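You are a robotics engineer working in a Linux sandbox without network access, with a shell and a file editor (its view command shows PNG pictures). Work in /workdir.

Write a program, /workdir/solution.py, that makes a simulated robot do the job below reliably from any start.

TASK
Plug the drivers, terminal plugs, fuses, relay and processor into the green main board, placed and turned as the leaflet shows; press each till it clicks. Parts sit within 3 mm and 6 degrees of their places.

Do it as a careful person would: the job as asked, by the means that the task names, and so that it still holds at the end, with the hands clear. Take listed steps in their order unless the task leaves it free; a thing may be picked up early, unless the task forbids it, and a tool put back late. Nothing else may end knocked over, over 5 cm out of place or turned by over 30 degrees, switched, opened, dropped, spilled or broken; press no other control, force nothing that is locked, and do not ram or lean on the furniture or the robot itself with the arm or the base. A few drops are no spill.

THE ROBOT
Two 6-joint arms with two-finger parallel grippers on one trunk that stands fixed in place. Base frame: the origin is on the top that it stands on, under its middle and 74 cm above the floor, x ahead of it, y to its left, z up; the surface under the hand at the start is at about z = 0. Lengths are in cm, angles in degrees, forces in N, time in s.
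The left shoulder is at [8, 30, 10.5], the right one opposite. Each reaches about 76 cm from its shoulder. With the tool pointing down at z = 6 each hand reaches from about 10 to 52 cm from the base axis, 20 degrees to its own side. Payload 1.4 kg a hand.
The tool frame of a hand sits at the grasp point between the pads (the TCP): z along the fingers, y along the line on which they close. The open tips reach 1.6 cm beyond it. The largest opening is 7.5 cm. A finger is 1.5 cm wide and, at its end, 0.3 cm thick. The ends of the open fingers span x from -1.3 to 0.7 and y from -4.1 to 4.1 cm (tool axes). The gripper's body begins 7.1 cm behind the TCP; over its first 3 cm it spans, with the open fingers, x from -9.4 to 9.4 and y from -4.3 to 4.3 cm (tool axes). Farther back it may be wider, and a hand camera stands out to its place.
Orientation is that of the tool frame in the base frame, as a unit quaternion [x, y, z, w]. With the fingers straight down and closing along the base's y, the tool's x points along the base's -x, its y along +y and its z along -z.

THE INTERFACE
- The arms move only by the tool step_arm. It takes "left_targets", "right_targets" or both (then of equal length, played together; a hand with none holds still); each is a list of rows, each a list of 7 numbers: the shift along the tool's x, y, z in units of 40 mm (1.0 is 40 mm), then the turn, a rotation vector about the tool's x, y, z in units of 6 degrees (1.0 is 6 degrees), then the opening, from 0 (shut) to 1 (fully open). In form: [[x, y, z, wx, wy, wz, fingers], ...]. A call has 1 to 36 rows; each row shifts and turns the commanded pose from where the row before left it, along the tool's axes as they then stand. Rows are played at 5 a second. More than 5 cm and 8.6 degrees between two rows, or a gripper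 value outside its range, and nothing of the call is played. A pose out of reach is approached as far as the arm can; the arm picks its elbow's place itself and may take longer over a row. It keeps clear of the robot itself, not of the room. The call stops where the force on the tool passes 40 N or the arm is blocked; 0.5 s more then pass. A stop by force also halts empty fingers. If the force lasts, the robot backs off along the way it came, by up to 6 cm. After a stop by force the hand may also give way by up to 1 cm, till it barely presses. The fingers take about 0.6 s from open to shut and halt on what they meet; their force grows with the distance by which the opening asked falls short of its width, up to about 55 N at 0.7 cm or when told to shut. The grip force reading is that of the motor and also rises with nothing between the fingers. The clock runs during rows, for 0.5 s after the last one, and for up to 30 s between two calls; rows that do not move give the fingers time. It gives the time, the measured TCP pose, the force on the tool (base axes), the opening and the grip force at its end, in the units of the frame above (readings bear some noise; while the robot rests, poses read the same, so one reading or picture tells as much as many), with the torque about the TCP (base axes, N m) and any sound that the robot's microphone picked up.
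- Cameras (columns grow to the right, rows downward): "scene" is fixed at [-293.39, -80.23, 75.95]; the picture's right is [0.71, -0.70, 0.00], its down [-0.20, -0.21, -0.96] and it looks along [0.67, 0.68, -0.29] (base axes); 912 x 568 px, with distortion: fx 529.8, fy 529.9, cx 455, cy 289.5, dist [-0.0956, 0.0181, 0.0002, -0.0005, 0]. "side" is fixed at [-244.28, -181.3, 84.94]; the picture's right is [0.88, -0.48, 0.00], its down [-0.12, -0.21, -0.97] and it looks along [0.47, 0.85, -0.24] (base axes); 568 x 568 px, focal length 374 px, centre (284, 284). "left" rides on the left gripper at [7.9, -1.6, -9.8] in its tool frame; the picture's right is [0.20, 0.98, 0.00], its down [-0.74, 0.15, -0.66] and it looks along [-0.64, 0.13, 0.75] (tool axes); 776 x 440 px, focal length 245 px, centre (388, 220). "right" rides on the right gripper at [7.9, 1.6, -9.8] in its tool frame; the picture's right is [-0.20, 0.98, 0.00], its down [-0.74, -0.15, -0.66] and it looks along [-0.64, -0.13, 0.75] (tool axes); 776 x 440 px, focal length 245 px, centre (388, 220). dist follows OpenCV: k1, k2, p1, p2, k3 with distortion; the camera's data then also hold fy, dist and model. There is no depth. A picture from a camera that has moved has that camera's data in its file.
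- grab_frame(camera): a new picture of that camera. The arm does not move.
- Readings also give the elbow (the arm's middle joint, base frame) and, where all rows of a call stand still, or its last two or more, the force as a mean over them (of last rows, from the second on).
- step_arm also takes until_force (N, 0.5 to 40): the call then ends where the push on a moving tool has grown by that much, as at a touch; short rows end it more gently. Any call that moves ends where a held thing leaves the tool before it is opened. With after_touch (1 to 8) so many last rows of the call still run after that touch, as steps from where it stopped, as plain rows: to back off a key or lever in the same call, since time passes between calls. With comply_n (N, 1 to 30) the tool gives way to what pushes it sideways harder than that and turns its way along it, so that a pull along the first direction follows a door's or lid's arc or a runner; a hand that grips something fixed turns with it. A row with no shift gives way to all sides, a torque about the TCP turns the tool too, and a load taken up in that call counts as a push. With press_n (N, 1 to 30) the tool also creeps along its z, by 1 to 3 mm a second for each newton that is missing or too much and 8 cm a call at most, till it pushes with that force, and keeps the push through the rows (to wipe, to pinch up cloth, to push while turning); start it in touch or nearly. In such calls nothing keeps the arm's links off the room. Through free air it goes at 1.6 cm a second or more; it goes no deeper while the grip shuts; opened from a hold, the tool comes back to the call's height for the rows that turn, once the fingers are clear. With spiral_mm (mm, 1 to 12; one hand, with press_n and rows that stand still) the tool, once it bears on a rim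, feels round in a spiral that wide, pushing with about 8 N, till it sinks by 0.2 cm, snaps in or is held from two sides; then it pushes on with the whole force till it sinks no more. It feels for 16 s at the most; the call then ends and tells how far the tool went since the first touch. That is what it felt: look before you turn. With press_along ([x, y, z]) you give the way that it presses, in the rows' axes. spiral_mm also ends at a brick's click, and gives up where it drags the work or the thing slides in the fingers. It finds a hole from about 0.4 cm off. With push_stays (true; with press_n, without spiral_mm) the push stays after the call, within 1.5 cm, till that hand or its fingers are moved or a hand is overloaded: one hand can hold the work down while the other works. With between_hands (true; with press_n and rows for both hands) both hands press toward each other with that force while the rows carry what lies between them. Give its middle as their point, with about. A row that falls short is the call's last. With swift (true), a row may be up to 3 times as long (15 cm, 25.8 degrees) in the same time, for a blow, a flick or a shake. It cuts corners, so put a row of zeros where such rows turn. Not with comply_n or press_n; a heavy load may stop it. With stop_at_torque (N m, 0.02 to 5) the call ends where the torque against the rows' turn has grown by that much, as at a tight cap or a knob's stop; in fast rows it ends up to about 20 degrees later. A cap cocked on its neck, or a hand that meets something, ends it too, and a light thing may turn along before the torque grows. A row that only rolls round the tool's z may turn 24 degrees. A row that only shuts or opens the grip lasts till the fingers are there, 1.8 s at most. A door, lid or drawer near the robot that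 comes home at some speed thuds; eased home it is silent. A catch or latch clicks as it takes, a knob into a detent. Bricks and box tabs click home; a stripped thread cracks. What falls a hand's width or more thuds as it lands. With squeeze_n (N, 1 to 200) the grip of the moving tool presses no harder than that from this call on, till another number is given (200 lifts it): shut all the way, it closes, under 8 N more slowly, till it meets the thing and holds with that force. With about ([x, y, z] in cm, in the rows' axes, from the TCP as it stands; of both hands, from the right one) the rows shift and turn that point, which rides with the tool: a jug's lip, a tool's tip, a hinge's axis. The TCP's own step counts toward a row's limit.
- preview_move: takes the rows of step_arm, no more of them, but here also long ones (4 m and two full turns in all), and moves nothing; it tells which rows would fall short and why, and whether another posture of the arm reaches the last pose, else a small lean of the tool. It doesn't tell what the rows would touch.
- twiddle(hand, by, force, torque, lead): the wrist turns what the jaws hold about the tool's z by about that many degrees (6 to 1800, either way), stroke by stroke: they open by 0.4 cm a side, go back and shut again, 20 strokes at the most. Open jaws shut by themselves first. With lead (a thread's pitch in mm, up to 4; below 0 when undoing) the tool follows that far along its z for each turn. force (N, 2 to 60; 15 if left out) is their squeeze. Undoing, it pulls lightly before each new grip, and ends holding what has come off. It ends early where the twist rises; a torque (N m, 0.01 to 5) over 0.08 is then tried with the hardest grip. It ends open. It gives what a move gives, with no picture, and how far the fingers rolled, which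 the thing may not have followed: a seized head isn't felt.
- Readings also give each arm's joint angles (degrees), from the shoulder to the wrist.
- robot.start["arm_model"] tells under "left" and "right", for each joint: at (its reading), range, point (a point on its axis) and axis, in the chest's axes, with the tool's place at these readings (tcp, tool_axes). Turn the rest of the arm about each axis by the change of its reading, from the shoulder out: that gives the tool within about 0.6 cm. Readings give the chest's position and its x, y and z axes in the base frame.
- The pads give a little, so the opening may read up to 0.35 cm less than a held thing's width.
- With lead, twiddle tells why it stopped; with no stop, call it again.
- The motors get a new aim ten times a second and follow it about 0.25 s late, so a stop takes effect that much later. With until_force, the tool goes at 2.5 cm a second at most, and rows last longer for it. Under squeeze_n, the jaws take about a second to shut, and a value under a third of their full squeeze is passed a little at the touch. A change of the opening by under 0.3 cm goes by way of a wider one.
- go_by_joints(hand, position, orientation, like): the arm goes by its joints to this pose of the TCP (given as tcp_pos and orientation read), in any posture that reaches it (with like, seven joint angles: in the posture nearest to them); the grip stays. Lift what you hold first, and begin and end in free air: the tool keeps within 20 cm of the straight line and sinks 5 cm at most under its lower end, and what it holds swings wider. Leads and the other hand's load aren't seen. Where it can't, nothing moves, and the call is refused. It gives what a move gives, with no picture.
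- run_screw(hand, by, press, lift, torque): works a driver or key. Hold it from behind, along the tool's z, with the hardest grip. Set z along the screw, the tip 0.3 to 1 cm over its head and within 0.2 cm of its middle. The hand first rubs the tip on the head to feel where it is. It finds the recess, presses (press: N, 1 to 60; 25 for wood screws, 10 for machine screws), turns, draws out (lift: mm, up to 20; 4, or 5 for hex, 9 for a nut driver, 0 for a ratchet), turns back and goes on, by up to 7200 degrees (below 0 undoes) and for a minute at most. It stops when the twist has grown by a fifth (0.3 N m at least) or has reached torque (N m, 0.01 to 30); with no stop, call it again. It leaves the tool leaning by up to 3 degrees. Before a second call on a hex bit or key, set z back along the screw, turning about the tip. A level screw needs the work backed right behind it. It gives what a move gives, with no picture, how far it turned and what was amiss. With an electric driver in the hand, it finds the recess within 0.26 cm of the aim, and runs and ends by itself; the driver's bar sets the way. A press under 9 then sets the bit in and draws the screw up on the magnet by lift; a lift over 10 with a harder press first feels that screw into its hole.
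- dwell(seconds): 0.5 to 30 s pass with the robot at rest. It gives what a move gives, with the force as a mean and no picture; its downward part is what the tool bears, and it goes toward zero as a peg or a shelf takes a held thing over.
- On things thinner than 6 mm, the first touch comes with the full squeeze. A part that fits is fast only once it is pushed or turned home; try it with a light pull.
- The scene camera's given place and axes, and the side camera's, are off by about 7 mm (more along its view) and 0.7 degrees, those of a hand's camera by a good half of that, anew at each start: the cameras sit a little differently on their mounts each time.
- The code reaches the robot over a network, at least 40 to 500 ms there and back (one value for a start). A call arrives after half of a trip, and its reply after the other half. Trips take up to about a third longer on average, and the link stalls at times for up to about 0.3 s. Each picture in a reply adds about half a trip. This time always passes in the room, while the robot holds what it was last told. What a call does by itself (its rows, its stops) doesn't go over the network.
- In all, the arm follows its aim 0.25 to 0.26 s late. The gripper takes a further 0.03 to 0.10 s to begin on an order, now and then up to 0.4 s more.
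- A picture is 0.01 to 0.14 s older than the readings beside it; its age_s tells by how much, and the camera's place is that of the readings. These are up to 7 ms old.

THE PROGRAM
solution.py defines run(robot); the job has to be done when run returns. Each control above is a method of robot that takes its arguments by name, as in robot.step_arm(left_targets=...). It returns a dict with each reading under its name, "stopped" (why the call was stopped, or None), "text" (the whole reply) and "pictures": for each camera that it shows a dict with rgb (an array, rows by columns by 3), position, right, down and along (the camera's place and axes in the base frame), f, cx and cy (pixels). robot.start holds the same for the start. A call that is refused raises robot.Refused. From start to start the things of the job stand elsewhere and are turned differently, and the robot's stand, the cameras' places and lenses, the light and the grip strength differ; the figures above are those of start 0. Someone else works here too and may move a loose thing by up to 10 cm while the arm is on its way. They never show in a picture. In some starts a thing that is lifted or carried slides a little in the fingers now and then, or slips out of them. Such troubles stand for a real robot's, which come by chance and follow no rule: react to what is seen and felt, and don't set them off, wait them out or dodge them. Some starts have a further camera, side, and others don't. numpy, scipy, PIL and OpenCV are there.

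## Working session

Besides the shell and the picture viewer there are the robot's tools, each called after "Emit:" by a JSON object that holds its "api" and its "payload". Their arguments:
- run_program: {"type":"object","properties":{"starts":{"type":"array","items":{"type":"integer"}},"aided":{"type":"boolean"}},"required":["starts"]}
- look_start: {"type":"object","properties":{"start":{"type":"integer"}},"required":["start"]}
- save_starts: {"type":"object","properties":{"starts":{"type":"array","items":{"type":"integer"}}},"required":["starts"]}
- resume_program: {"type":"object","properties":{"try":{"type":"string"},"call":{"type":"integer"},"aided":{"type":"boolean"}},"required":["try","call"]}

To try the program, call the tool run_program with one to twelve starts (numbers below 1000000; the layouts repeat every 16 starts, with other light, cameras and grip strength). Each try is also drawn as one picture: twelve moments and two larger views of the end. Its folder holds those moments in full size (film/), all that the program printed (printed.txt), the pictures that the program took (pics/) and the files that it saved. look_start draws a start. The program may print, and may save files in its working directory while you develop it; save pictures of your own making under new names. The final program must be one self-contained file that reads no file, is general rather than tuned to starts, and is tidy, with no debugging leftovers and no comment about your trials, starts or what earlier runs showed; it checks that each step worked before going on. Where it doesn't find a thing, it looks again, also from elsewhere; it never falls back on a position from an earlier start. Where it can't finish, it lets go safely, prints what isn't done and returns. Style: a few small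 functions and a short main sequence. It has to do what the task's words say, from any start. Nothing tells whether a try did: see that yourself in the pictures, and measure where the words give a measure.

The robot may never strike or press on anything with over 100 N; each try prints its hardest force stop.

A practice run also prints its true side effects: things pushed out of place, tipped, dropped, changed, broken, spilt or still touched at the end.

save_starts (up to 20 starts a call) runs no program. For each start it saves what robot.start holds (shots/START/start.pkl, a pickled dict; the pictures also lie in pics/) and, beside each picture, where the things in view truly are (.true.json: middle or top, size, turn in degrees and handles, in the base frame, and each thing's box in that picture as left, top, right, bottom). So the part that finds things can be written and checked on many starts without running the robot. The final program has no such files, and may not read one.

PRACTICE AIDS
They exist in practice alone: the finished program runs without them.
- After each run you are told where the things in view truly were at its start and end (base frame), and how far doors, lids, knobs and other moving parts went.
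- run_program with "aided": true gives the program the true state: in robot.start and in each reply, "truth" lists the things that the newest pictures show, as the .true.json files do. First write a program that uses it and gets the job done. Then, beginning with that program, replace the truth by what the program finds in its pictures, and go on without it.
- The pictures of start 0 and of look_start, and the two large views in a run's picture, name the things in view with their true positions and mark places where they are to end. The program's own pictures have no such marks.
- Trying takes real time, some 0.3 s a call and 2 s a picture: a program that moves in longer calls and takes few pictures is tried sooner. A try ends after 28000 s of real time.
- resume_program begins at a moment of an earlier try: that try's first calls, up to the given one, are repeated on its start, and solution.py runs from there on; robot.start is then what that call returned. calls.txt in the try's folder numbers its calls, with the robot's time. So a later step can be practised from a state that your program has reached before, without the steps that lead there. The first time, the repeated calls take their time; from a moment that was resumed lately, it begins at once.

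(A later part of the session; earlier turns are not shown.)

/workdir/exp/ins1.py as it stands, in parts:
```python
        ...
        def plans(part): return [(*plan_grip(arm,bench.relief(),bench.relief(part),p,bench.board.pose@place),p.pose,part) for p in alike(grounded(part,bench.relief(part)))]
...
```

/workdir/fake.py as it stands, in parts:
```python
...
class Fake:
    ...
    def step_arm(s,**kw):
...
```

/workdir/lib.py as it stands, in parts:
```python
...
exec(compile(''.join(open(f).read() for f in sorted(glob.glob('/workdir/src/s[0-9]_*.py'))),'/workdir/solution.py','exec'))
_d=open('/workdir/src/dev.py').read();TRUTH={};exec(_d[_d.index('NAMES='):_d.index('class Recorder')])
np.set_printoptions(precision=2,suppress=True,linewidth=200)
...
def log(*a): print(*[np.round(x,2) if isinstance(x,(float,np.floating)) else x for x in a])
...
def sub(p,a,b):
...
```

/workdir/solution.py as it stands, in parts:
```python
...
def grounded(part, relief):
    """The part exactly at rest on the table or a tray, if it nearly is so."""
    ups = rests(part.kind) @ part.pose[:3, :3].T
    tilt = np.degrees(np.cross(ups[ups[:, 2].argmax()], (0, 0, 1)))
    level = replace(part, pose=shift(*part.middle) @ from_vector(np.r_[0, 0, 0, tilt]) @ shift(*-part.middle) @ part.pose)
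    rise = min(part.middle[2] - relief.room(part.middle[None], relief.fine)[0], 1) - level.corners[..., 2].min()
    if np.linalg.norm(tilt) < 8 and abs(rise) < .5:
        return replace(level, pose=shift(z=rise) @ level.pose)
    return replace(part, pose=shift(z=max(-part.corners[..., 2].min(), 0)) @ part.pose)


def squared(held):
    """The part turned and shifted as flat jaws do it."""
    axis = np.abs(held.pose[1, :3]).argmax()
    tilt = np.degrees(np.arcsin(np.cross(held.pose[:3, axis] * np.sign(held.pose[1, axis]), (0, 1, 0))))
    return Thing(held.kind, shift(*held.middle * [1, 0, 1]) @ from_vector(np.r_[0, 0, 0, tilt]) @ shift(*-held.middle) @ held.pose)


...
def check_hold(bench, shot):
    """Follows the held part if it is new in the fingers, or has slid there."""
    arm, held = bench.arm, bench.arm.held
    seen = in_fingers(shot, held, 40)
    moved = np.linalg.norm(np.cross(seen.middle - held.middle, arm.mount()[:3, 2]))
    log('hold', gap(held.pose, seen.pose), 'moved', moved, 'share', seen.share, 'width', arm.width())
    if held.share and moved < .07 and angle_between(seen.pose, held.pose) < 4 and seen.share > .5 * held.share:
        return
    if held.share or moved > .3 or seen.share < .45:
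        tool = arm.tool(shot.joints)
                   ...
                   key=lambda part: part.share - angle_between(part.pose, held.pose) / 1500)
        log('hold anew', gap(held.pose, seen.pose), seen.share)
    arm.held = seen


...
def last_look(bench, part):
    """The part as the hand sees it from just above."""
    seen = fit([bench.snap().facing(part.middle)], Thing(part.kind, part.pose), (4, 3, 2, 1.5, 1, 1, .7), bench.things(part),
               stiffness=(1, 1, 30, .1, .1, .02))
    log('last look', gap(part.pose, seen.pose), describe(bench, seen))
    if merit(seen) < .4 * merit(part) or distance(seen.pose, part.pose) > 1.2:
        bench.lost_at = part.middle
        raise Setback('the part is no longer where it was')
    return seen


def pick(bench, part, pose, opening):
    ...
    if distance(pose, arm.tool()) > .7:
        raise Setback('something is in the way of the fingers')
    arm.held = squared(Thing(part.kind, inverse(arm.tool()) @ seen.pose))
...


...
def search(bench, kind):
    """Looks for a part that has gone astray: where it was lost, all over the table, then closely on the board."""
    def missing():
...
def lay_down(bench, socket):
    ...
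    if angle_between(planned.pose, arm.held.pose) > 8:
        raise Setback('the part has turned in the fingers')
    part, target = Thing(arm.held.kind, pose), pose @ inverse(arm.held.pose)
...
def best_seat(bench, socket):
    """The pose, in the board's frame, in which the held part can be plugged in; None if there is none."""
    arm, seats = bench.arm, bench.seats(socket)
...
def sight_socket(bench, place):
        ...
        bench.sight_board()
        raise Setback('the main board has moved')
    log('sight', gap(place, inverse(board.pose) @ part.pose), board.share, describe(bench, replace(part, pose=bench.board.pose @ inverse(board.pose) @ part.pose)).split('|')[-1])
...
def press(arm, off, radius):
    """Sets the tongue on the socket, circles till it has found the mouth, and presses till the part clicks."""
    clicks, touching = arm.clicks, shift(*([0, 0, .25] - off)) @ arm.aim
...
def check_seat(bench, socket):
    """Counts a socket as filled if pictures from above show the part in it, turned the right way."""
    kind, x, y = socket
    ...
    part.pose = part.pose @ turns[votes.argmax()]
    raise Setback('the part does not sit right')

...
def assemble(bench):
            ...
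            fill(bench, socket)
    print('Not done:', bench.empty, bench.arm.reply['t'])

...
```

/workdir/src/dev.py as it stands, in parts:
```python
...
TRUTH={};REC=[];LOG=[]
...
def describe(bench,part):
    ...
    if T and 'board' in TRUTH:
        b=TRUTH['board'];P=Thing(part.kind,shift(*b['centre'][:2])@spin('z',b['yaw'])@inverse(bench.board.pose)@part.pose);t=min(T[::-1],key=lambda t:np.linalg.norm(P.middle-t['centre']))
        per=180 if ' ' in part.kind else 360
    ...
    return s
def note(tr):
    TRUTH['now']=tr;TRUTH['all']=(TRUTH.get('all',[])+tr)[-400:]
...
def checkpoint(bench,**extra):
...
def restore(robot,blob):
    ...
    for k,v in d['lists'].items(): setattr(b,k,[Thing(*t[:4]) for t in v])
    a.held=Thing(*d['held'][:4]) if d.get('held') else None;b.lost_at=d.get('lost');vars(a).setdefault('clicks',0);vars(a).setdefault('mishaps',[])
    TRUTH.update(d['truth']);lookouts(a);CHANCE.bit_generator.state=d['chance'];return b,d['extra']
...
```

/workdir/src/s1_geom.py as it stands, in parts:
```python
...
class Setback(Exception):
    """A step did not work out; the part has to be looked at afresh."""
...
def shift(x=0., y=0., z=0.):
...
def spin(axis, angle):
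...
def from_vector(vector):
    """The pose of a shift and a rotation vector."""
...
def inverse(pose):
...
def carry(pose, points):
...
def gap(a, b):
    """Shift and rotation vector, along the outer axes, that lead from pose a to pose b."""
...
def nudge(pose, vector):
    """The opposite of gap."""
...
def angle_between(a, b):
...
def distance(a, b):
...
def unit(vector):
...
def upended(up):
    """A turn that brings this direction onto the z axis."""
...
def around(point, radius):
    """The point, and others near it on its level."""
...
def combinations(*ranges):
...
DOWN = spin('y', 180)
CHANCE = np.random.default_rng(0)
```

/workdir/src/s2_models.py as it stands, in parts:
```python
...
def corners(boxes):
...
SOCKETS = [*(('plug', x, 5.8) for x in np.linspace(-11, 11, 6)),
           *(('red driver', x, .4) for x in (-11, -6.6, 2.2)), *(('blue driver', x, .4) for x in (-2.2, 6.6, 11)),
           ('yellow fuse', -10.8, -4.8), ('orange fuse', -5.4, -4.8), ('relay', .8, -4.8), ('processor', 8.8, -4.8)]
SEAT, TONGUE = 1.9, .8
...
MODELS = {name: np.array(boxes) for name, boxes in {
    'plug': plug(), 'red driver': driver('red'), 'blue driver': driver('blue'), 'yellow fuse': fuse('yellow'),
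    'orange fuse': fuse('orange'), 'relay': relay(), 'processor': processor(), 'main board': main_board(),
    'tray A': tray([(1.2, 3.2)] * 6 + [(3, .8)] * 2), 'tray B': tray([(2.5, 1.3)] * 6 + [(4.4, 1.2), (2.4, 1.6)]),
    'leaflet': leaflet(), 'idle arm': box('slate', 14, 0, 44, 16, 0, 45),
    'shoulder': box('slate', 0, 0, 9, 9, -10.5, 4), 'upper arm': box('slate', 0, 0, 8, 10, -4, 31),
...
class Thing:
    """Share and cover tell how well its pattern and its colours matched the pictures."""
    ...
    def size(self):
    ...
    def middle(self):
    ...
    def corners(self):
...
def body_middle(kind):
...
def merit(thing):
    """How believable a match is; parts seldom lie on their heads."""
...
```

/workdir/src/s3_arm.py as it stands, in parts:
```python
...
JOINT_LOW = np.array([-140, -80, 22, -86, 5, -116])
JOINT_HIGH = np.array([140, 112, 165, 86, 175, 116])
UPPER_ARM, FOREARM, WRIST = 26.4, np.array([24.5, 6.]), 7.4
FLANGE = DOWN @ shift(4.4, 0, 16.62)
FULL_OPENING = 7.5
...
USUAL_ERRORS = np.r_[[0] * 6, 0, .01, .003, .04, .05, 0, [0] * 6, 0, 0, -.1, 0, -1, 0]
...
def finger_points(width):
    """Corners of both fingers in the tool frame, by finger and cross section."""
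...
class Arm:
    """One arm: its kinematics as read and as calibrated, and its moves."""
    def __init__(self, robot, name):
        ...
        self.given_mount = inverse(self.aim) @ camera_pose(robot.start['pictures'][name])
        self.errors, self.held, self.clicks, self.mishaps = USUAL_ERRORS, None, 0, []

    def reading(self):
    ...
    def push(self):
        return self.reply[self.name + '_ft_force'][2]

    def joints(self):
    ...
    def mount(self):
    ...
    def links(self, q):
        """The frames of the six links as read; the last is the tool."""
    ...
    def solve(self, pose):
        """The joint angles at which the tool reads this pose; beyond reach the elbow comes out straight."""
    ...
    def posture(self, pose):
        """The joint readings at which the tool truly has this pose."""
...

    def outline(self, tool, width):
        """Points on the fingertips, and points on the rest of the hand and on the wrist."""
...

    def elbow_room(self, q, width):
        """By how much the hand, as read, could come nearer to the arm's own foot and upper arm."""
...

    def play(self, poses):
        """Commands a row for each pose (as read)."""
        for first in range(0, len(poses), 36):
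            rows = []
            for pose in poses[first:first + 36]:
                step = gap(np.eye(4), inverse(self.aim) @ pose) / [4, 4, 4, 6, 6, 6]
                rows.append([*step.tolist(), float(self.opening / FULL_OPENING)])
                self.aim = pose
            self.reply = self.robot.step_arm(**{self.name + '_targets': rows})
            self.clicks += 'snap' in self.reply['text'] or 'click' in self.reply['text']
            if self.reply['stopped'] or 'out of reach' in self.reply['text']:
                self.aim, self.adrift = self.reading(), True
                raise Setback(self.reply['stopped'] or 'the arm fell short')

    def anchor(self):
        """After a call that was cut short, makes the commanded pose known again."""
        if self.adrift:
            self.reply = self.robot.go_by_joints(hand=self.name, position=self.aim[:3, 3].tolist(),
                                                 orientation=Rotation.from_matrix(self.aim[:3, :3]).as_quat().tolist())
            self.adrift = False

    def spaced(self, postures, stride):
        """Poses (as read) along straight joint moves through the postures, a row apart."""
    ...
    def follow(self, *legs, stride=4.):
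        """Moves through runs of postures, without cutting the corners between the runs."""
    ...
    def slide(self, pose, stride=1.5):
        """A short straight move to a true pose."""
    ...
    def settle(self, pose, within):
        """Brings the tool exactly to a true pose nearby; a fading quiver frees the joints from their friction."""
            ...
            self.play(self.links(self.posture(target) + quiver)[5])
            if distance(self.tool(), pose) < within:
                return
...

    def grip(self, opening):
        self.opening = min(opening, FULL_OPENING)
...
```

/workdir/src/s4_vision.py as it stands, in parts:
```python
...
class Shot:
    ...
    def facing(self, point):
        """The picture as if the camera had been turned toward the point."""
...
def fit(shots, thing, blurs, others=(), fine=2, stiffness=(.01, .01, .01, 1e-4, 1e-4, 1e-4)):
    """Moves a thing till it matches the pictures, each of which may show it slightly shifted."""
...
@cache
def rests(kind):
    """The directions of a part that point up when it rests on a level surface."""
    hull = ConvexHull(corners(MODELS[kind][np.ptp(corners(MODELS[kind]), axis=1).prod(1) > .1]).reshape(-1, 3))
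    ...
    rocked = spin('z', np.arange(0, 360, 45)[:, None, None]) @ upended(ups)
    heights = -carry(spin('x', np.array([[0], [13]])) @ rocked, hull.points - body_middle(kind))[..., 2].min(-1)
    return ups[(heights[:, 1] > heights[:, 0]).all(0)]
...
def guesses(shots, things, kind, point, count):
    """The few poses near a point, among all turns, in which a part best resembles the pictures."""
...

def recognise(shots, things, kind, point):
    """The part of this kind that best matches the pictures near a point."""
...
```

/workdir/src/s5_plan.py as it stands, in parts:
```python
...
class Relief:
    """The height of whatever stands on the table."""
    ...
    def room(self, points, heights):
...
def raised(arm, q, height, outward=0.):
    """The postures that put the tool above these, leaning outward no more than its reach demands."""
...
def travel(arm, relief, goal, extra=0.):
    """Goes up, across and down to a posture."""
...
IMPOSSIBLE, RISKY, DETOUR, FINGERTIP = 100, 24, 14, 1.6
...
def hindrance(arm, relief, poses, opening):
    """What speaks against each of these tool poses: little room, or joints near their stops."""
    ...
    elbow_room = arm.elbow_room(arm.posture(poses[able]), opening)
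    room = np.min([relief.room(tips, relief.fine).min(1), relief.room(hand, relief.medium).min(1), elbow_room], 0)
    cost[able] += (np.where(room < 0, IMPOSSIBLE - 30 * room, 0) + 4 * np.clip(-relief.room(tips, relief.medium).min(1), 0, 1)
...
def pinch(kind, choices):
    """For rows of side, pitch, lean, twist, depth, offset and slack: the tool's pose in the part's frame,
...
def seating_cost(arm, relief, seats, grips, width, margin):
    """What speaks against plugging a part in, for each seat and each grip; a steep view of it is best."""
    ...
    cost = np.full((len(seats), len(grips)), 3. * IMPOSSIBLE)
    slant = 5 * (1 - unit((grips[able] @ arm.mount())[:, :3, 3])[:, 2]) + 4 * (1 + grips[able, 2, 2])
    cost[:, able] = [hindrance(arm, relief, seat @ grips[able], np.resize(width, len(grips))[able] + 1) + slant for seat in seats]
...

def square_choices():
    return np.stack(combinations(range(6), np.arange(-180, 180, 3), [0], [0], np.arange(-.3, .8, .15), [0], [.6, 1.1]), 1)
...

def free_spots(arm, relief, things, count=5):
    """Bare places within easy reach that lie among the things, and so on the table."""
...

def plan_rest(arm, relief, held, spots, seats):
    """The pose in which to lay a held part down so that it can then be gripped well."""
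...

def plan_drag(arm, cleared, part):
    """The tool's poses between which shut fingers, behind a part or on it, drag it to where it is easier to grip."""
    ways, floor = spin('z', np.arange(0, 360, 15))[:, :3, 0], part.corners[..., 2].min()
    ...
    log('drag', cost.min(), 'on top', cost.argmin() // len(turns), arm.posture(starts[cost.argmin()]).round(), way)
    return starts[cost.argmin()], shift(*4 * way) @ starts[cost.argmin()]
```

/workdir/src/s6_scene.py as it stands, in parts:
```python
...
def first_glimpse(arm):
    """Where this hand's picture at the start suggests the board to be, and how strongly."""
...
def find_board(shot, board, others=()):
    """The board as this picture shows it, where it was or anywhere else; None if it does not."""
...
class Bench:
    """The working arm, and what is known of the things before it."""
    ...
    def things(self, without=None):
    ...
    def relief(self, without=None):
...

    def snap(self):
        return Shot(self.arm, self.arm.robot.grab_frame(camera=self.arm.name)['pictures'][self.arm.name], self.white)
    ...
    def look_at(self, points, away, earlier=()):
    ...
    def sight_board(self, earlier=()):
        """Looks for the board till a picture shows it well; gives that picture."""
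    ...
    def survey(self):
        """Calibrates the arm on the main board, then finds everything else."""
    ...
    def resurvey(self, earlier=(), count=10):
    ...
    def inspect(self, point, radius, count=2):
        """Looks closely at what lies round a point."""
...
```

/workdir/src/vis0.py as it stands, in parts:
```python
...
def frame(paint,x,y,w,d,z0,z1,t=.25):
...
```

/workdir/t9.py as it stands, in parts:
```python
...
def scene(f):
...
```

View /workdir/pics/a.png

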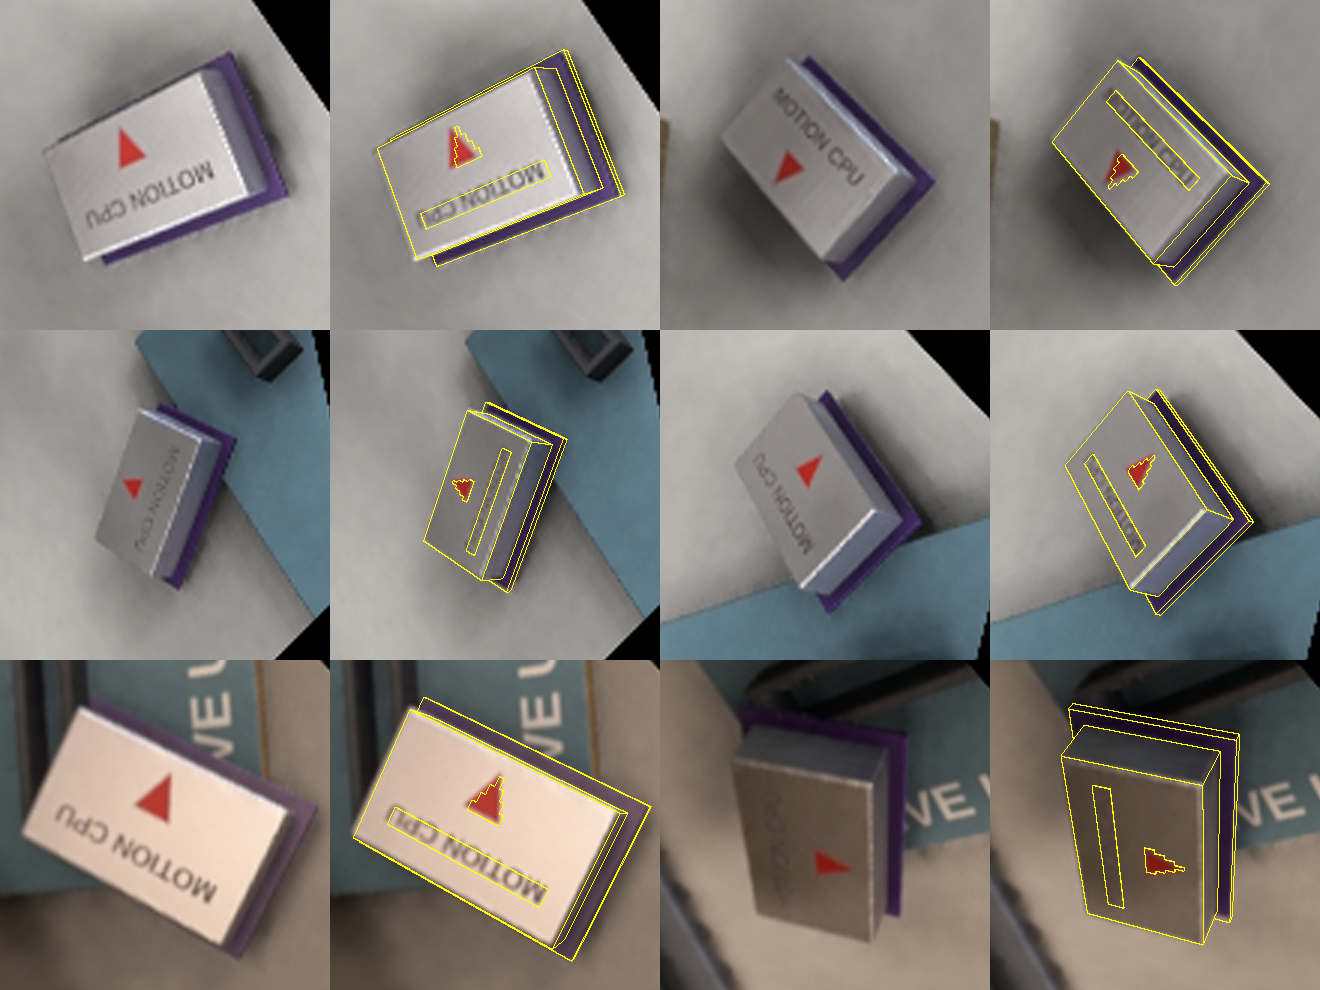

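```bash
cd /workdir && cp -r src src_v1 && cat > e.py <<'E'
from lib import *
def between(p,a,b,new):
    s=open(p).read();i=s.index(a);j=s.index(b,i) if b else len(s);open(p,'w').write(s[:i]+new+s[j:])
p='src/s3_arm.py'
sub(p,"UPPER_ARM, FOREARM","JOINT_GIVE = np.degrees(.01 / np.array([80, 80, 80, 10, 10, 10]))  # per N cm\nUPPER_ARM, FOREARM")
between(p,"    def outline(self","    def elbow_room",'''    def hand(self, width):
        """Points on the fingertips, and points on the rest of the hand, in the tool frame."""
        fingers = finger_points(0)
        fingers = np.concatenate([fingers, (fingers[:, 1:] + fingers[:, :-1]) / 2], 1)
        fingers = np.concatenate([fingers, (fingers[:, :, :2] + fingers[:, :, 2:]) / 2], 2).reshape(-1, 3)
        camera = carry(self.mount(), list(product((-1.4, 0, 1.4), (-1, 0, 1), (-2.2, 0))))
        housing = [*product(np.linspace(-9.6, 1, 6), (-4.5, 4.5), (-6.3, -9.2)), *product([1], (-2.2, 0, 2.2), [-6.3]),
                   *product([-9.5], np.linspace(-4.5, 4.5, 5), [-5.2]), *product((-7, -1.8), (-2.6, 2.6), (-13, -17, -21))]
        shut = np.array([*fingers, *camera, *housing])
        sides = np.repeat([(0, -1, 0), (0, 1, 0), (0, 0, 0)], [len(fingers) // 2] * 2 + [len(shut) - len(fingers)], 0)
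        points, tips = shut + np.multiply.outer(width / 2, sides), shut[:, 2] > -1.5
        return points[..., tips, :], points[..., ~tips, :]

    def outline(self, tool, width):
        """The same in the base frame, with the wrist."""
        tips, rest = self.hand(width)
        wrist = carry(self.links(self.solve(tool))[3], list(product((-3, 4, 10), (-3, 3), (-10, 0))))
        return carry(tool, tips), np.concatenate([carry(tool, rest), wrist], -2)

''')
between(p,"    def play(self","    def anchor",'''    def play(self, poses):
        """Commands these poses (as read), each in one row if a row can go that far."""
        steps = []
        for start, end in zip([self.aim, *poses], poses):
            count = int(max(distance(start, end) / 4.7, angle_between(start, end) / 8.3)) + 1
            steps += [nudge(start, gap(start, end) * (i + 1) / count) for i in range(count)]
        for first in range(0, len(steps), 36):
            aims = [self.aim, *steps[first:first + 36]]
            rows = [np.r_[gap(np.eye(4), inverse(start) @ end) / [4, 4, 4, 6, 6, 6], self.opening / FULL_OPENING].tolist()
                    for start, end in zip(aims, aims[1:])]
            self.reply, self.aim = self.robot.step_arm(**{self.name + '_targets': rows}), aims[-1]
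            self.clicks += 'snap' in self.reply['text'] or 'click' in self.reply['text']
            if self.reply['stopped'] or 'out of reach' in self.reply['text']:
                self.aim, self.adrift = self.reading(), True
                self.fail(self.reply['stopped'] or 'the arm fell short')

    def fail(self, reason):
        """Gives a step up, and shuns the present pose in the next plans."""
        self.mishaps.append(self.tool())
        raise Setback(reason)

''')
between(p,"    def grip(self",None,'''    def bear(self, poses, point, forces):
        """Goes through true poses while that point of the tool bears straight down with these forces; the
        commands run ahead by as much as each joint gives, so that the hand does not tilt."""
        q = self.posture(poses)
        heights = carry(self.links(q[:, None] + np.eye(7, 6) / 10)[5], [point])[..., 0, 2]
        levers = np.degrees(heights[:, :6] - heights[:, 6:]) * 10
        self.play(self.links(np.clip(q + self.droop - np.c_[forces] * levers * JOINT_GIVE, JOINT_LOW, JOINT_HIGH))[5])

    def grip(self, opening):
        self.opening = min(opening, FULL_OPENING)
        self.play([self.aim])
''')
sub(p,"""            if distance(self.tool(), pose) < within:""","""            self.droop = self.solve(self.aim) - self.joints()
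            if distance(self.tool(), pose) < within:""")
sub(p,"self.errors, self.held, self.clicks, self.mishaps = USUAL_ERRORS, None, 0, []","self.errors, self.droop, self.held = USUAL_ERRORS, 0, None\n        self.clicks, self.regrips, self.mishaps = 0, 0, []")
p='src/s4_vision.py'
sub(p,'''def rests(kind):
    """The directions of a part that point up when it rests on a level surface."""''','''def rests(kind, rock=6.5):
    """The directions of a part that point up when it rests on a level surface and may be rocked by that angle."""''')
sub(p,"np.array([[0], [13]])","np.array([[0], [2 * rock]])")
between(p,"def recognise(",None,'''def likenesses(kind):
    """The turns of a part about its upright that little but its marks tell apart."""
    return spin('z', np.arange(0, 360, dict(plug=180, processor=180, relay=90).get(kind, 360)))


def recognise(shots, things, kind, point):
    """The part of this kind that best matches the pictures near a point."""
    shots = [shot.facing(point) for shot in shots]
    parts = sorted((fit(shots, guess, (4, 3, 2, 2, 1.5, 1), things) for guess in guesses(shots, things, kind, point, 7)), key=merit)
    for count, blurs in ((3, (2, 1.5, 1, 1, .7)), (1, (.7, .7))):
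        parts = sorted((fit(shots, replace(part, pose=part.pose @ turn), blurs, things)
                        for part in parts[-count:] for turn in likenesses(kind)), key=merit)
    return parts[-1]
''')
p='src/s5_plan.py'
sub(p,"np.min([relief.room(tips, relief.fine).min(1),","np.min([relief.room(tips, relief.fine).min(1) + .08,")
sub(p,"slant = 5 * (1 - unit(","slant = 7 * (1 - unit(")
between(p,"def square_choices","def free_spots",'''def square_choices(slacks=(.6, 1.1)):
    return np.stack(combinations(range(6), np.arange(-180, 180, 3), [0], [0], np.arange(-.3, .8, .15), [0], slacks), 1)


@cache
def layings(kind):
    """The poses in which a part can be laid down on the origin, and what speaks against each."""
    ups, steady = rests(kind, 10), rests(kind, 17)
    turns = upended(ups) @ shift(*-body_middle(kind))
    return shift(z=-carry(turns, corners(MODELS[kind]).reshape(-1, 3))[..., 2].min(1)) @ turns, 8 * ((ups @ steady.T).max(1) < .999)


def table_cost(arm, kind, grips, opening):
    """What speaks against each grip on a part that lies on the bare table, for each way it can lie."""
    level = (layings(kind)[0] @ grips[:, None])[..., 2, :]
    tips, rest = ((level[..., :3] @ np.swapaxes(points, -1, -2)).min(2) + level[..., 3] for points in arm.hand(opening))
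    return (IMPOSSIBLE * ((tips < -.3) | (rest < 0) | (np.abs(level[..., 1]) > .3)) + 2 * np.clip(1.2 - rest, 0, 2)).T


class Outlook:
    """What is left to do with a part: to plug it in, after laying it down and gripping it anew if need be."""

    def __init__(self, arm, relief, kind, seats):
        self.arm, self.relief, self.kind, self.seats = arm, relief, kind, seats
        self.grips, self.opening, width, risk = pinch(kind, square_choices([1.1]))
        seating, table = seating_cost(arm, relief, seats, self.grips, width, .4).min(0), table_cost(arm, kind, self.grips, self.opening)
        self.when_laid = np.full(len(table), 2. * IMPOSSIBLE)
        for _ in range(4):
            self.when_gripped = risk + np.minimum(seating, (table + self.when_laid[:, None]).min(0))
            self.when_laid = DETOUR + 4 * arm.regrips + layings(kind)[1] + (table + self.when_gripped).min(1)
        self.promising = np.argsort(table + self.when_gripped, 1)[:, np.r_[:150, 150:1500:7]]

    def cost(self, grips, width):
        laid = table_cost(self.arm, self.kind, grips, width + 2) + self.when_laid[:, None]
        return np.minimum(seating_cost(self.arm, self.relief, self.seats, grips, width, .4).min(0), laid.min(0))


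def plan_grip(arm, relief, part, outlook):
    """The best grip on a part: its whole cost, its risk, the tool's pose and the opening. If no square grip
    will do, skewed ones are bred from the least bad."""
    choices = square_choices()
    for spread in (1, .7, .5, .3, .2, .1, 0):
        grips, opening, width, risk = pinch(part.kind, choices)
        poses = part.pose @ grips
        risk += np.maximum(hindrance(arm, relief, poses, opening), hindrance(arm, outlook.relief, poses, width))
        cost = risk + np.minimum(outlook.cost(grips, width), 90) + 90 * (risk > RISKY)
        ranked = np.argsort(cost)
        best = ranked[0]
        if not spread or (spread == 1 and risk[best] < RISKY):
            log('grip', cost[best], risk[best], choices[best], 'tilt', np.degrees(np.arccos(-poses[best, 2, 2])), arm.posture(poses[best]).round())
            return cost[best], risk[best], poses[best], opening[best]
        choices = np.repeat(choices[ranked[:int(20 + 200 * spread ** 3)]], int(24 / spread ** .5), 0)
        choices[1:] += CHANCE.normal(0, spread, choices[1:].shape) * [0, 10, 18, 18, .4, .4, .3]


''')
between(p,"def plan_rest","def plan_drag",'''def plan_rest(arm, spots, outlook):
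    """The pose in which to lay the held part down so that it can then be gripped well. If the hand can put it in
    no steady pose, it is set down just as it is held."""
    held, (lying, unsteady) = arm.held, layings(arm.held.kind)
    places = np.vstack([shift(*spot) @ spin('z', np.arange(0, 360, 15)) for spot in spots])
    poses, ways = np.vstack([place @ lying for place in places]), np.resize(np.arange(len(lying)), len(places) * len(lying))
    cost = hindrance(arm, outlook.relief, shift(z=.3) @ poses @ inverse(held.pose), arm.width() + 2)
    cost += IMPOSSIBLE * (np.abs((lying @ inverse(held.pose))[ways, 2, 1]) > .4)
    best = [i for i in np.argsort(cost + outlook.when_laid[ways])[:240] if cost[i] < IMPOSSIBLE]
    if not best:
        poses = places @ shift(z=max(held.corners[..., 2].max(), FINGERTIP)) @ DOWN
        return poses[hindrance(arm, outlook.relief, poses, arm.width() + 2).argmin()] @ held.pose
    cost = (cost + unsteady[ways])[best] + [
        (outlook.when_gripped[some] + hindrance(arm, outlook.relief, pose @ outlook.grips[some], outlook.opening[some])).min()
        for pose, some in zip(poses[best], outlook.promising[ways[best]])]
    log('rest', cost.min(), 'up', poses[best[cost.argmin()], 2, :3], poses[best[cost.argmin()], :2, 3], arm.posture(poses[best[cost.argmin()]] @ inverse(held.pose)).round())
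    return poses[best[cost.argmin()]]


''')
sub(p,"return starts[cost.argmin()], shift(*4 * way) @ starts[cost.argmin()]","return cost.min(), starts[cost.argmin()], shift(*4 * way) @ starts[cost.argmin()]")
sub(p,'''"""The tool's poses between which shut fingers, behind a part or on it, drag it to where it is easier to grip."""''','''"""How shut fingers, behind a part or on it, can drag it to a better place: the cost, the first and last pose."""''')
p='src/s6_scene.py'
sub(p,"    def snap(self):",'''    def outlook(self, part, socket):
        """What is left to do with a part, if it is for this socket or else for the next one of its kind."""
        socket = next(other for other in (socket, *self.empty) if other[0] == part.kind)
        return Outlook(self.arm, self.relief(part), part.kind, self.seats(socket))

    def snap(self):''')
sub('src/dev.py',"vars(a).setdefault('mishaps',[])","vars(a).setdefault('mishaps',[]);vars(a).setdefault('regrips',0);vars(a).setdefault('droop',0)")
open('lib.py','a').write('''def between(p,a,b,new):
    s=open(p).read();i=s.index(a);j=s.index(b,i) if b else len(s);open(p,'w').write(s[:i]+new+s[j:])
''')
E
python3 e.py && cat > src/s7_job.py <<'E'


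# ---------------------------------------------------------------- handling a part

EMPTY = .3


def grounded(part, relief):
    """The part exactly at rest on the table or a tray, if it nearly is so."""
    ups = rests(part.kind) @ part.pose[:3, :3].T
    tilt = np.degrees(np.cross(ups[ups[:, 2].argmax()], (0, 0, 1)))
    level = replace(part, pose=shift(*part.middle) @ from_vector(np.r_[0, 0, 0, tilt]) @ shift(*-part.middle) @ part.pose)
    rise = min(part.middle[2] - relief.room(part.middle[None], relief.fine)[0], 1) - level.corners[..., 2].min()
    if np.linalg.norm(tilt) < 8 and abs(rise) < .5:
        return replace(level, pose=shift(z=rise) @ level.pose)
    return replace(part, pose=shift(z=max(-part.corners[..., 2].min(), 0)) @ part.pose)


def squared(held):
    """The part turned and shifted as flat jaws do it."""
    axis = np.abs(held.pose[1, :3]).argmax()
    tilt = np.degrees(np.arcsin(np.cross(held.pose[:3, axis] * np.sign(held.pose[1, axis]), (0, 1, 0))))
    return Thing(held.kind, shift(*held.middle * [1, 0, 1]) @ from_vector(np.r_[0, 0, 0, tilt]) @ shift(*-held.middle) @ held.pose)


def in_fingers(shot, held, firm):
    """How the part sits in the tool frame. One picture tells little about its distance and its pitch, so these
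    are kept firmly unless it has slid."""
    view, along_view = copy(shot), spin('y', 38) @ shift(*-held.middle)
    view.camera = along_view @ shot.arm.mount()
    centred = Thing(held.kind, along_view @ squared(held).pose @ shift(z=held.size[2] / 2),
                    boxes=held.boxes - np.array([0, 0, 1, 0, 0, 1, 0]) * held.size[2] / 2)
    seen = fit([view], centred, (4, 3, 2, 1.5, 1, 1, .7, .7), stiffness=(2, 60, 80, 1, 1, 1) if firm else (2, 60, 10, 1, .005, 1))
    return Thing(held.kind, inverse(along_view) @ seen.pose @ shift(z=-held.size[2] / 2), seen.share)


def check_hold(bench, shot):
    """Makes sure that the part is still in the fingers, and follows it if it has slid there."""
    def belief(part):
        return part.share - angle_between(part.pose, held.pose) / 500

    arm, held = bench.arm, bench.arm.held
    if arm.width() < EMPTY:
        arm.fail('the fingers hold nothing')
    seen = in_fingers(shot, held, True)
    moved = np.linalg.norm(np.cross(seen.middle - held.middle, arm.mount()[:3, 2]))
    log('hold', seen.middle - held.middle, 'moved', moved, 'share', seen.share, 'width', arm.width(), in_hand(bench, seen))
    if seen.share > .3 and (moved > .07 or not held.share):
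        arm.held = seen
    if seen.share < .3 or moved > .25:
        tool = arm.tool(shot.joints)
        anew = recognise([shot], bench.things(), held.kind, carry(tool, [held.middle])[0])
        freed = max((in_fingers(shot, start, False) for start in (seen, replace(anew, pose=inverse(tool) @ anew.pose))), key=belief)
        log('hold anew', freed.middle - held.middle, gap(held.pose, freed.pose)[3:], freed.share)
        if belief(freed) > max(seen.share + .08, .4):
            arm.held = freed
            raise Setback('the part has turned in the fingers')


def lift(arm, height):
    arm.follow(raised(arm, np.tile(arm.joints(), (4, 1)), np.linspace(.25, 1, 4) * height), stride=1.5)


def hover(bench, pose, height=3.5):
    travel(bench.arm, bench.relief(), raised(bench.arm, bench.arm.posture(pose)[None], height)[0])


def lower(arm, pose, height=.3):
    arm.follow(raised(arm, np.tile(arm.posture(pose), (4, 1)), np.array([3, 2, 1, height])), stride=1.)


def last_look(bench, part):
    """The part as the hand sees it from just above."""
    seen = fit([bench.snap().facing(part.middle)], Thing(part.kind, part.pose), (4, 3, 2, 1.5, 1, 1, .7), bench.things(part),
               stiffness=(1, 1, 30, .5, .5, .02))
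    log('last look', gap(part.pose, seen.pose), describe(bench, seen))
    if seen.share < .35 * part.share or distance(seen.pose, part.pose) > 1.2:
        bench.lost_at = part.middle
        bench.arm.fail('the part is no longer where it was')
    return seen


def pick(bench, part, pose, opening):
    arm = bench.arm
    arm.opening = opening
    hover(bench, pose)
    seen = last_look(bench, part)
    pose = shift(*(seen.middle - part.middle)) @ pose
    lower(arm, pose)
    arm.settle(pose, .15)
    log('at grip', gap(pose, arm.tool()))
    if distance(pose, arm.tool()) > .7:
        arm.fail('something is in the way of the fingers')
    arm.held = squared(Thing(part.kind, inverse(arm.tool()) @ seen.pose))
    bench.loose.remove(part)
    arm.grip(0)
    lift(arm, 5)
    check_hold(bench, bench.snap())


def drag(bench, part, start, end):
    arm = bench.arm
    arm.opening = 0
    hover(bench, start)
    lower(arm, start, 0)
    arm.slide(end, .5)
    lift(arm, 4)
    arm.mishaps.append(start)
    part.pose, part.share = shift(*gap(start, end)[:3] / 2) @ part.pose, 0


def search(bench, kind):
    """Looks for a part that has gone astray: where it was lost, all over the table, then closely on the board."""
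    if bench.lost_at is not None:
        point, bench.lost_at = np.r_[bench.lost_at[:2], 1.5], None
        bench.inspect(point, 13, 3)
    if not bench.parts(kind):
        bench.resurvey([bench.sight_board()])
    for x in (-9, 0, 9):
        if not bench.parts(kind):
            bench.inspect(carry(bench.board.pose, [(x, 0, 2)])[0], 11)
    if not bench.parts(kind):
        raise Setback(f'no {kind} is in sight')


def plan_pick(bench, part, socket):
    outlook = bench.outlook(part, socket)
    part.pose = grounded(part, outlook.relief).pose
    return plan_grip(bench.arm, bench.relief(), part, outlook)


def close_look(bench, part):
    """The part as it shows from nearby. If someone has moved it, other things may have moved too."""
    bench.inspect(part.middle, 7)
    near = [other for other in bench.parts(part.kind) if np.linalg.norm(other.middle - part.middle) < (2.5 if part.share else 7)]
    if near:
        return min(near, key=lambda other: np.linalg.norm(other.middle - part.middle))
    if part.share:
        bench.resurvey([bench.sight_board()])
    else:
        bench.lost_at = part.middle
    raise Setback('the part is no longer where it was')


def fetch(bench, socket):
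    """Takes the handiest part for a socket; else drags it to a better place, or takes away what is in the way."""
    bench.arm.opening = FULL_OPENING
    search(bench, socket[0])
    part = close_look(bench, min(bench.parts(socket[0]), key=lambda part: plan_pick(bench, part, socket)[0]))
    _, risk, pose, opening = plan_pick(bench, part, socket)
    if risk < RISKY:
        return pick(bench, part, pose, opening)
    cost, start, end = plan_drag(bench.arm, bench.relief(part), part)
    if cost < min(risk + 20, IMPOSSIBLE):
        return drag(bench, part, start, end)
    for other in sorted(bench.loose, key=lambda other: np.linalg.norm(other.middle - part.middle)):
        _, risk, pose, opening = plan_pick(bench, other, socket)
        if risk < IMPOSSIBLE and np.linalg.norm(other.middle - part.middle) < 12:
            return pick(bench, other, pose, opening)
    bench.arm.mishaps = []
    raise Setback('the fingers cannot get at the part')


def let_go(arm, slack):
    arm.grip(arm.width() + slack)
    arm.held = None
    lift(arm, 4)


def lay_down(bench, socket):
    arm = bench.arm
    pose = plan_rest(arm, free_spots(arm, bench.relief(), bench.things()), bench.outlook(arm.held, socket))
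    hover(bench, pose @ inverse(arm.held.pose))
    check_hold(bench, bench.snap())
    target = pose @ inverse(arm.held.pose)
    lower(arm, target, .5)
    arm.settle(shift(z=.05) @ target, .3)
    bench.loose.append(Thing(arm.held.kind, pose))
    arm.regrips += 1
    let_go(arm, 2)
    log('laid', describe(bench, bench.loose[-1]))


# ---------------------------------------------------------------- plugging a part in

def best_seat(bench, socket):
    """The pose, in the board's frame, in which the held part can be plugged in; None if there is none."""
    arm, seats = bench.arm, bench.seats(socket)
    cost = seating_cost(arm, bench.relief(), seats, inverse(arm.held.pose)[None], arm.width(), .1)[:, 0]
    square = any(-.25 < width - arm.width() < .5 for width in np.ptp(arm.held.corners[[0, 2 % len(arm.held.boxes)], :, 1], axis=1))
    log('seat', cost, square, arm.posture(seats[cost.argmin()] @ inverse(arm.held.pose)).round())
    return inverse(bench.board.pose) @ seats[cost.argmin()] if square and cost.min() < 40 else None


def sight_socket(bench, place):
    """The tool's pose with the part seated, from one picture of both."""
    arm, shot = bench.arm, bench.snap()
    check_hold(bench, shot)
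    part = replace(arm.held, pose=arm.tool(shot.joints) @ arm.held.pose)
    board = find_board(shot, bench.board, [part])
    if not board or distance(board.pose @ place, bench.board.pose @ place) > 1.5:
        arm.mishaps.append(arm.tool())
        bench.sight_board()
        raise Setback('the main board has moved')
    log('sight', gap(place, inverse(board.pose) @ part.pose), board.share, describe(bench, replace(part, pose=bench.board.pose @ inverse(board.pose) @ part.pose)).split('|')[-1])
    return board.pose @ place @ inverse(arm.held.pose)


def line_up(bench, place):
    """Brings the part's tongue just over its socket; gives the tool's pose with the part seated."""
    arm, seated = bench.arm, sight_socket(bench, place)
    for _ in range(3):
        arm.settle(shift(z=TONGUE + .5) @ seated, .15)
        seated = sight_socket(bench, place)
        if distance(arm.tool(), shift(z=TONGUE + .5) @ seated) < .35:
            break
    return seated


def press(arm, seated, radius):
    """Sets the tongue on the socket, circles till it has found the mouth, and presses till the part clicks."""
    clicks, tongue = arm.clicks, arm.held.pose[:3, 3]
    radii = np.r_[0, 0, 0, 0, np.linspace(.25, radius, int(20 * radius)), .3, 0]
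    height = np.maximum(TONGUE + .25 - .2 * np.arange(len(radii)), TONGUE - .25)
    circles = shift(*radii * spin('z', 52 * np.arange(len(radii)))[:, :2, 0].T, height)
    arm.bear(circles @ seated, tongue, np.clip(np.arange(len(radii)) - 1, 0, 2.5))
    for force in (5, 10, 15, 20):
        clicked = arm.clicks > clicks
        arm.bear(shift(z=[0, 0, -.1]) @ seated, tongue, force + np.array([-3, -1.5, 0]))
        log('press', force, arm.reply[arm.name + '_ft_force'], gap(seated, arm.tool()))
        if clicked:
            break
    arm.bear(np.array([arm.tool()] * 3), tongue, [force / 2, 0, 0])
    return arm.clicks > clicks


def plug_in(bench, socket, place):
    """Presses the held part into its socket; if it will not click, lays it down to be gripped anew."""
    arm = bench.arm
    hover(bench, bench.board.pose @ place @ inverse(arm.held.pose))
    for radius in (.55, 1.1):
        if press(arm, line_up(bench, place), radius):
            bench.loose.append(Thing(socket[0], bench.seats(socket)[0]))
            let_go(arm, 1.2)
            return check_seat(bench, socket, bench.loose[-1])
        lift(arm, 2.5)
    arm.mishaps.append(arm.tool())
    check_hold(bench, bench.snap())
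    return lay_down(bench, socket)


def check_seat(bench, socket, part):
    """Counts a socket as filled if pictures from above show the part in it, turned the right way."""
    kind, x, y = socket
    bench.arm.opening, shots, votes = FULL_OPENING, [], 0
    for _ in range(3):
        shots.append(bench.look_at(around(part.middle, 2), 13, shots))
        board = find_board(shots[-1], bench.board, [part]) or bench.board
        seat = board.pose @ shift(x, y, SEAT)
        view = [shots[-1].facing(Thing(kind, seat).middle)]
        seen = fit(view, Thing(kind, seat), (1.5, 1, .7), [board], stiffness=(20, 20, 20, .1, .1, .1))
        fits = [fit(view, Thing(kind, seen.pose @ turn), [.7], [board]) for turn in likenesses(kind)]
        log('check', [(round(f.share, 2), round(f.cover, 2)) for f in fits], gap(seat, seen.pose), describe(bench, part).split('|')[-1])
        votes += np.array([merit(turned) for turned in fits])
        if seen.share > .3 and distance(seen.pose, seat) < .3 and all(votes[0] > votes[1:] + .02 * (3 - len(shots))):
            bench.loose.remove(part)
            bench.empty.remove(socket)
            bench.board.boxes = np.vstack([bench.board.boxes, part.boxes + [x, y, SEAT, x, y, SEAT, 0]])
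            return
    raise Setback('the part does not sit right')


# ---------------------------------------------------------------- the job

def next_step(bench, socket):
    arm = bench.arm
    if arm.held and arm.adrift:
        arm.grip(0)
    if arm.held and arm.width() < EMPTY:
        arm.held, bench.lost_at = None, arm.tool()[:3, 3]
    if not arm.held:
        fetch(bench, socket)
    elif arm.held.kind == socket[0] and (place := best_seat(bench, socket)) is not None:
        plug_in(bench, socket, place)
    else:
        lay_down(bench, socket)


def fill(bench, socket):
    """Works on one socket till its part is in, or too many steps have been spent on it."""
    bench.arm.mishaps, bench.arm.regrips = [], 0
    for _ in range(20):
        try:
            log(checkpoint(bench), socket)
            next_step(bench, socket)
        except (Setback, bench.arm.robot.Refused) as setback:
            log('SETBACK', setback)
        if socket not in bench.empty:
            return


def assemble(bench):
    for _ in range(2):
        for socket in list(bench.empty):
            fill(bench, socket)
    print('Not done:', bench.empty, bench.arm.reply['t'])


def run(robot):
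    idle, arm = sorted((Arm(robot, name) for name in ('left', 'right')), key=lambda arm: first_glimpse(arm)[1])
    idle.follow(raised(idle, idle.joints()[None], 0, min(0, 21 - np.linalg.norm((idle.aim[:3, 3] - idle.foot)[:2]))))
    bench = Bench(arm, idle)
    bench.survey()
    assemble(bench)
E
python3 - <<'E'
from lib import *
sub('/workdir/src/dev.py',"def note(tr):",'''def in_hand(bench,part):
    return describe(bench,replace(part,pose=bench.arm.tool()@part.pose)).split('|')[-1].split(']')[-1]
def note(tr):''')
E
cat t9.py
```

```text
from lib import *
import lib
def scene(f):
    name,err,T=pickle.load(open(f,'rb'));arm=mkarm(name);arm.errors=err;T=[Thing(*t) for t in T if t[0]!='idle arm'];parts=[t for t in T if t.kind in {k for k,_,_ in SOCKETS}];base=Relief([t for t in T if t not in parts])
    for p in parts:
        m=p.middle
        if p.pose[2,2]<-.9: p.pose=p.pose@spin('x',180)
        if p.pose[2,2]>.93: p.pose=levelled(p.pose)
        p.pose=shift(*(m-p.middle))@p.pose;lo=p.corners[...,2].min();p.pose=shift(z=(min(1,-base.room(m[None]*[1,1,0],base.fine)[0]) if lo<1.4 else lo)-lo)@p.pose;p.pose=grounded(p,base).pose
    return arm,T,parts,next(t for t in T if t.kind=='main board')
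def one(f):
    arm,T,parts,B=scene(f);L=[];lib.log=lambda *a:L.append(' '.join(str(np.round(x,1)) if isinstance(x,(float,np.floating,np.ndarray)) else str(x) for x in a));out=[];t=time.time();n=0
    for k,x,y in SOCKETS:
        P=[p for p in parts if p.kind==k]
        if not P: continue
        p=min(P,key=lambda p:np.linalg.norm(p.middle-arm.foot));T.remove(p);parts.remove(p);seats=B.pose@shift(x,y,SEAT)@spin('z',np.array([0,180] if ' ' in k else [0]));C=Relief(T);L.clear();head=f'{k} r {np.linalg.norm((p.middle-arm.foot)[:2]):.1f} upz {p.pose[2,2]:.1f}';worst=0
        for i in range(4):
            _,c,pose,op=plan_grip(arm,Relief(T+[p]),C,p,seats);held=squared(Thing(k,inverse(pose)@p.pose));w=np.ptp(held.corners[0,:,1]);arm.reply[arm.name+'_grip_width']=w;worst=max(worst,c)
            if c>RISKY:
                a,b=plan_drag(arm,C,p);p.pose=shift(*gap(a,b)[:3]*.6)@p.pose;continue
            if seating_cost(arm,C,seats,inverse(held.pose)[None],w,.2).min()<30: break
            p=Thing(k,plan_rest(arm,C,held,free_spots(arm,C,[t for t in T if t.kind!='leaflet']),seats));n+=1
        if i>1 or worst>16: out.append(head+'\n   '+'\n   '.join(re.sub(' +',' ',l) for l in (L if i>1 else L[:1])))
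    return f'== {f} detours {n} {time.time()-t:.0f}s\n'+'\n'.join(out)
if __name__=='__main__':
    from multiprocessing import Pool
    print('\n'.join(Pool(2).map(one,sorted(glob.glob('runs/01[012]*/scene.pkl')),1)))
```

```bash
cd /workdir && cat > e.py <<'E'
from lib import *
sub('src/dev.py',"t=min(T[::-1],key=lambda t:np.linalg.norm(P.middle-t['centre']))","t=min(T[::-1],key=lambda t:np.linalg.norm(P.middle-t['centre'])-2*any(t is u for u in TRUTH['now']))")
between('t9.py',"        for i in range(4):","        if i>1 or",'''        arm.regrips=0
        for i in range(4):
            O=Outlook(arm,C,k,seats);_,c,pose,op=plan_grip(arm,Relief(T+[p]),p,O);held=squared(Thing(k,inverse(pose)@p.pose));w=np.ptp(held.corners[0,:,1]);arm.reply[arm.name+'_grip_width']=w;worst=max(worst,c)
            if c>RISKY:
                _,a,b=plan_drag(arm,C,p);p.pose=shift(*gap(a,b)[:3]*.6)@p.pose;continue
            if seating_cost(arm,C,seats,inverse(held.pose)[None],w,.1).min()<40: views.append(round(unit((inverse(held.pose)@arm.mount())[:3,3])[2]*9));break
            arm.held=held;p=Thing(k,plan_rest(arm,free_spots(arm,C,[t for t in T if t.kind!='leaflet']),O));n+=1;arm.regrips+=1;arm.held=None
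''')
sub('t9.py',"out=[];t=","out=[];views=[];t=");sub('t9.py',"{time.time()-t:.0f}s","{time.time()-t:.0f}s views {views}");sub('t9.py',"if i>1 or worst>16","if i>1 or worst>20")
E
python3 e.py; export OMP_NUM_THREADS=1; cat > t.py <<'E'
from t9 import *
for k in ('plug','red driver','yellow fuse','relay','processor'): print(k,layings(k)[0][:,2,:3].round(1).tolist(),layings(k)[1])
arm,T,parts,B=scene('runs/010_start0/scene.pkl');C=Relief(T)
for k,x,y in [SOCKETS[i] for i in (0,6,12,14,15)]:
    t=time.time();O=Outlook(arm,C,k,B.pose@shift(x,y,SEAT)@spin('z',np.array([0,180] if ' ' in k else [0])));print(k,O.when_laid.round(),time.time()-t)
E
python3 t.py
```

```text
plug [[-1.0, 0.0, 0.0], [0.0, -1.0, 0.0], [0.0, 0.0, -1.0], [0.0, 1.0, 0.0], [1.0, 0.0, 0.0]] [0 0 0 0 0]
red driver [[-1.0, 0.0, 0.0], [-1.0, 0.0, -0.1], [-0.7, 0.0, 0.7], [0.0, -0.9, -0.3], [0.0, 0.0, -1.0], [0.0, 0.0, 1.0], [0.0, 0.9, -0.3], [0.7, 0.0, 0.7], [1.0, 0.0, -0.1], [1.0, 0.0, 0.0]] [0 0 8 8 0 8 8 8 0 0]
yellow fuse [[-1.0, 0.0, 0.0], [0.0, -1.0, 0.0], [0.0, 0.0, -1.0], [0.0, 1.0, 0.0], [1.0, 0.0, 0.0]] [8 0 0 0 8]
relay [[-1.0, 0.0, 0.0], [0.0, -1.0, 0.0], [0.0, 0.0, -1.0], [0.0, 0.0, 1.0], [0.0, 1.0, 0.0], [1.0, 0.0, 0.0]] [0 0 0 8 0 0]
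processor [[0.0, -0.5, 0.9], [0.0, 0.0, -1.0], [0.0, 0.0, 1.0], [0.0, 0.5, 0.9]] [0 0 0 0]
plug [37. 46. 35. 16. 25.] 0.12161612510681152
red driver [25. 27. 24. 31. 42. 24. 31. 24. 27. 25.] 0.1358649730682373
yellow fuse [32. 22. 42. 22. 32.] 0.0870060920715332
relay [38. 37. 34. 23. 23. 18.] 0.0758371353149414
processor [ 16. 120.  16.  16.] 0.061068058013916016
```

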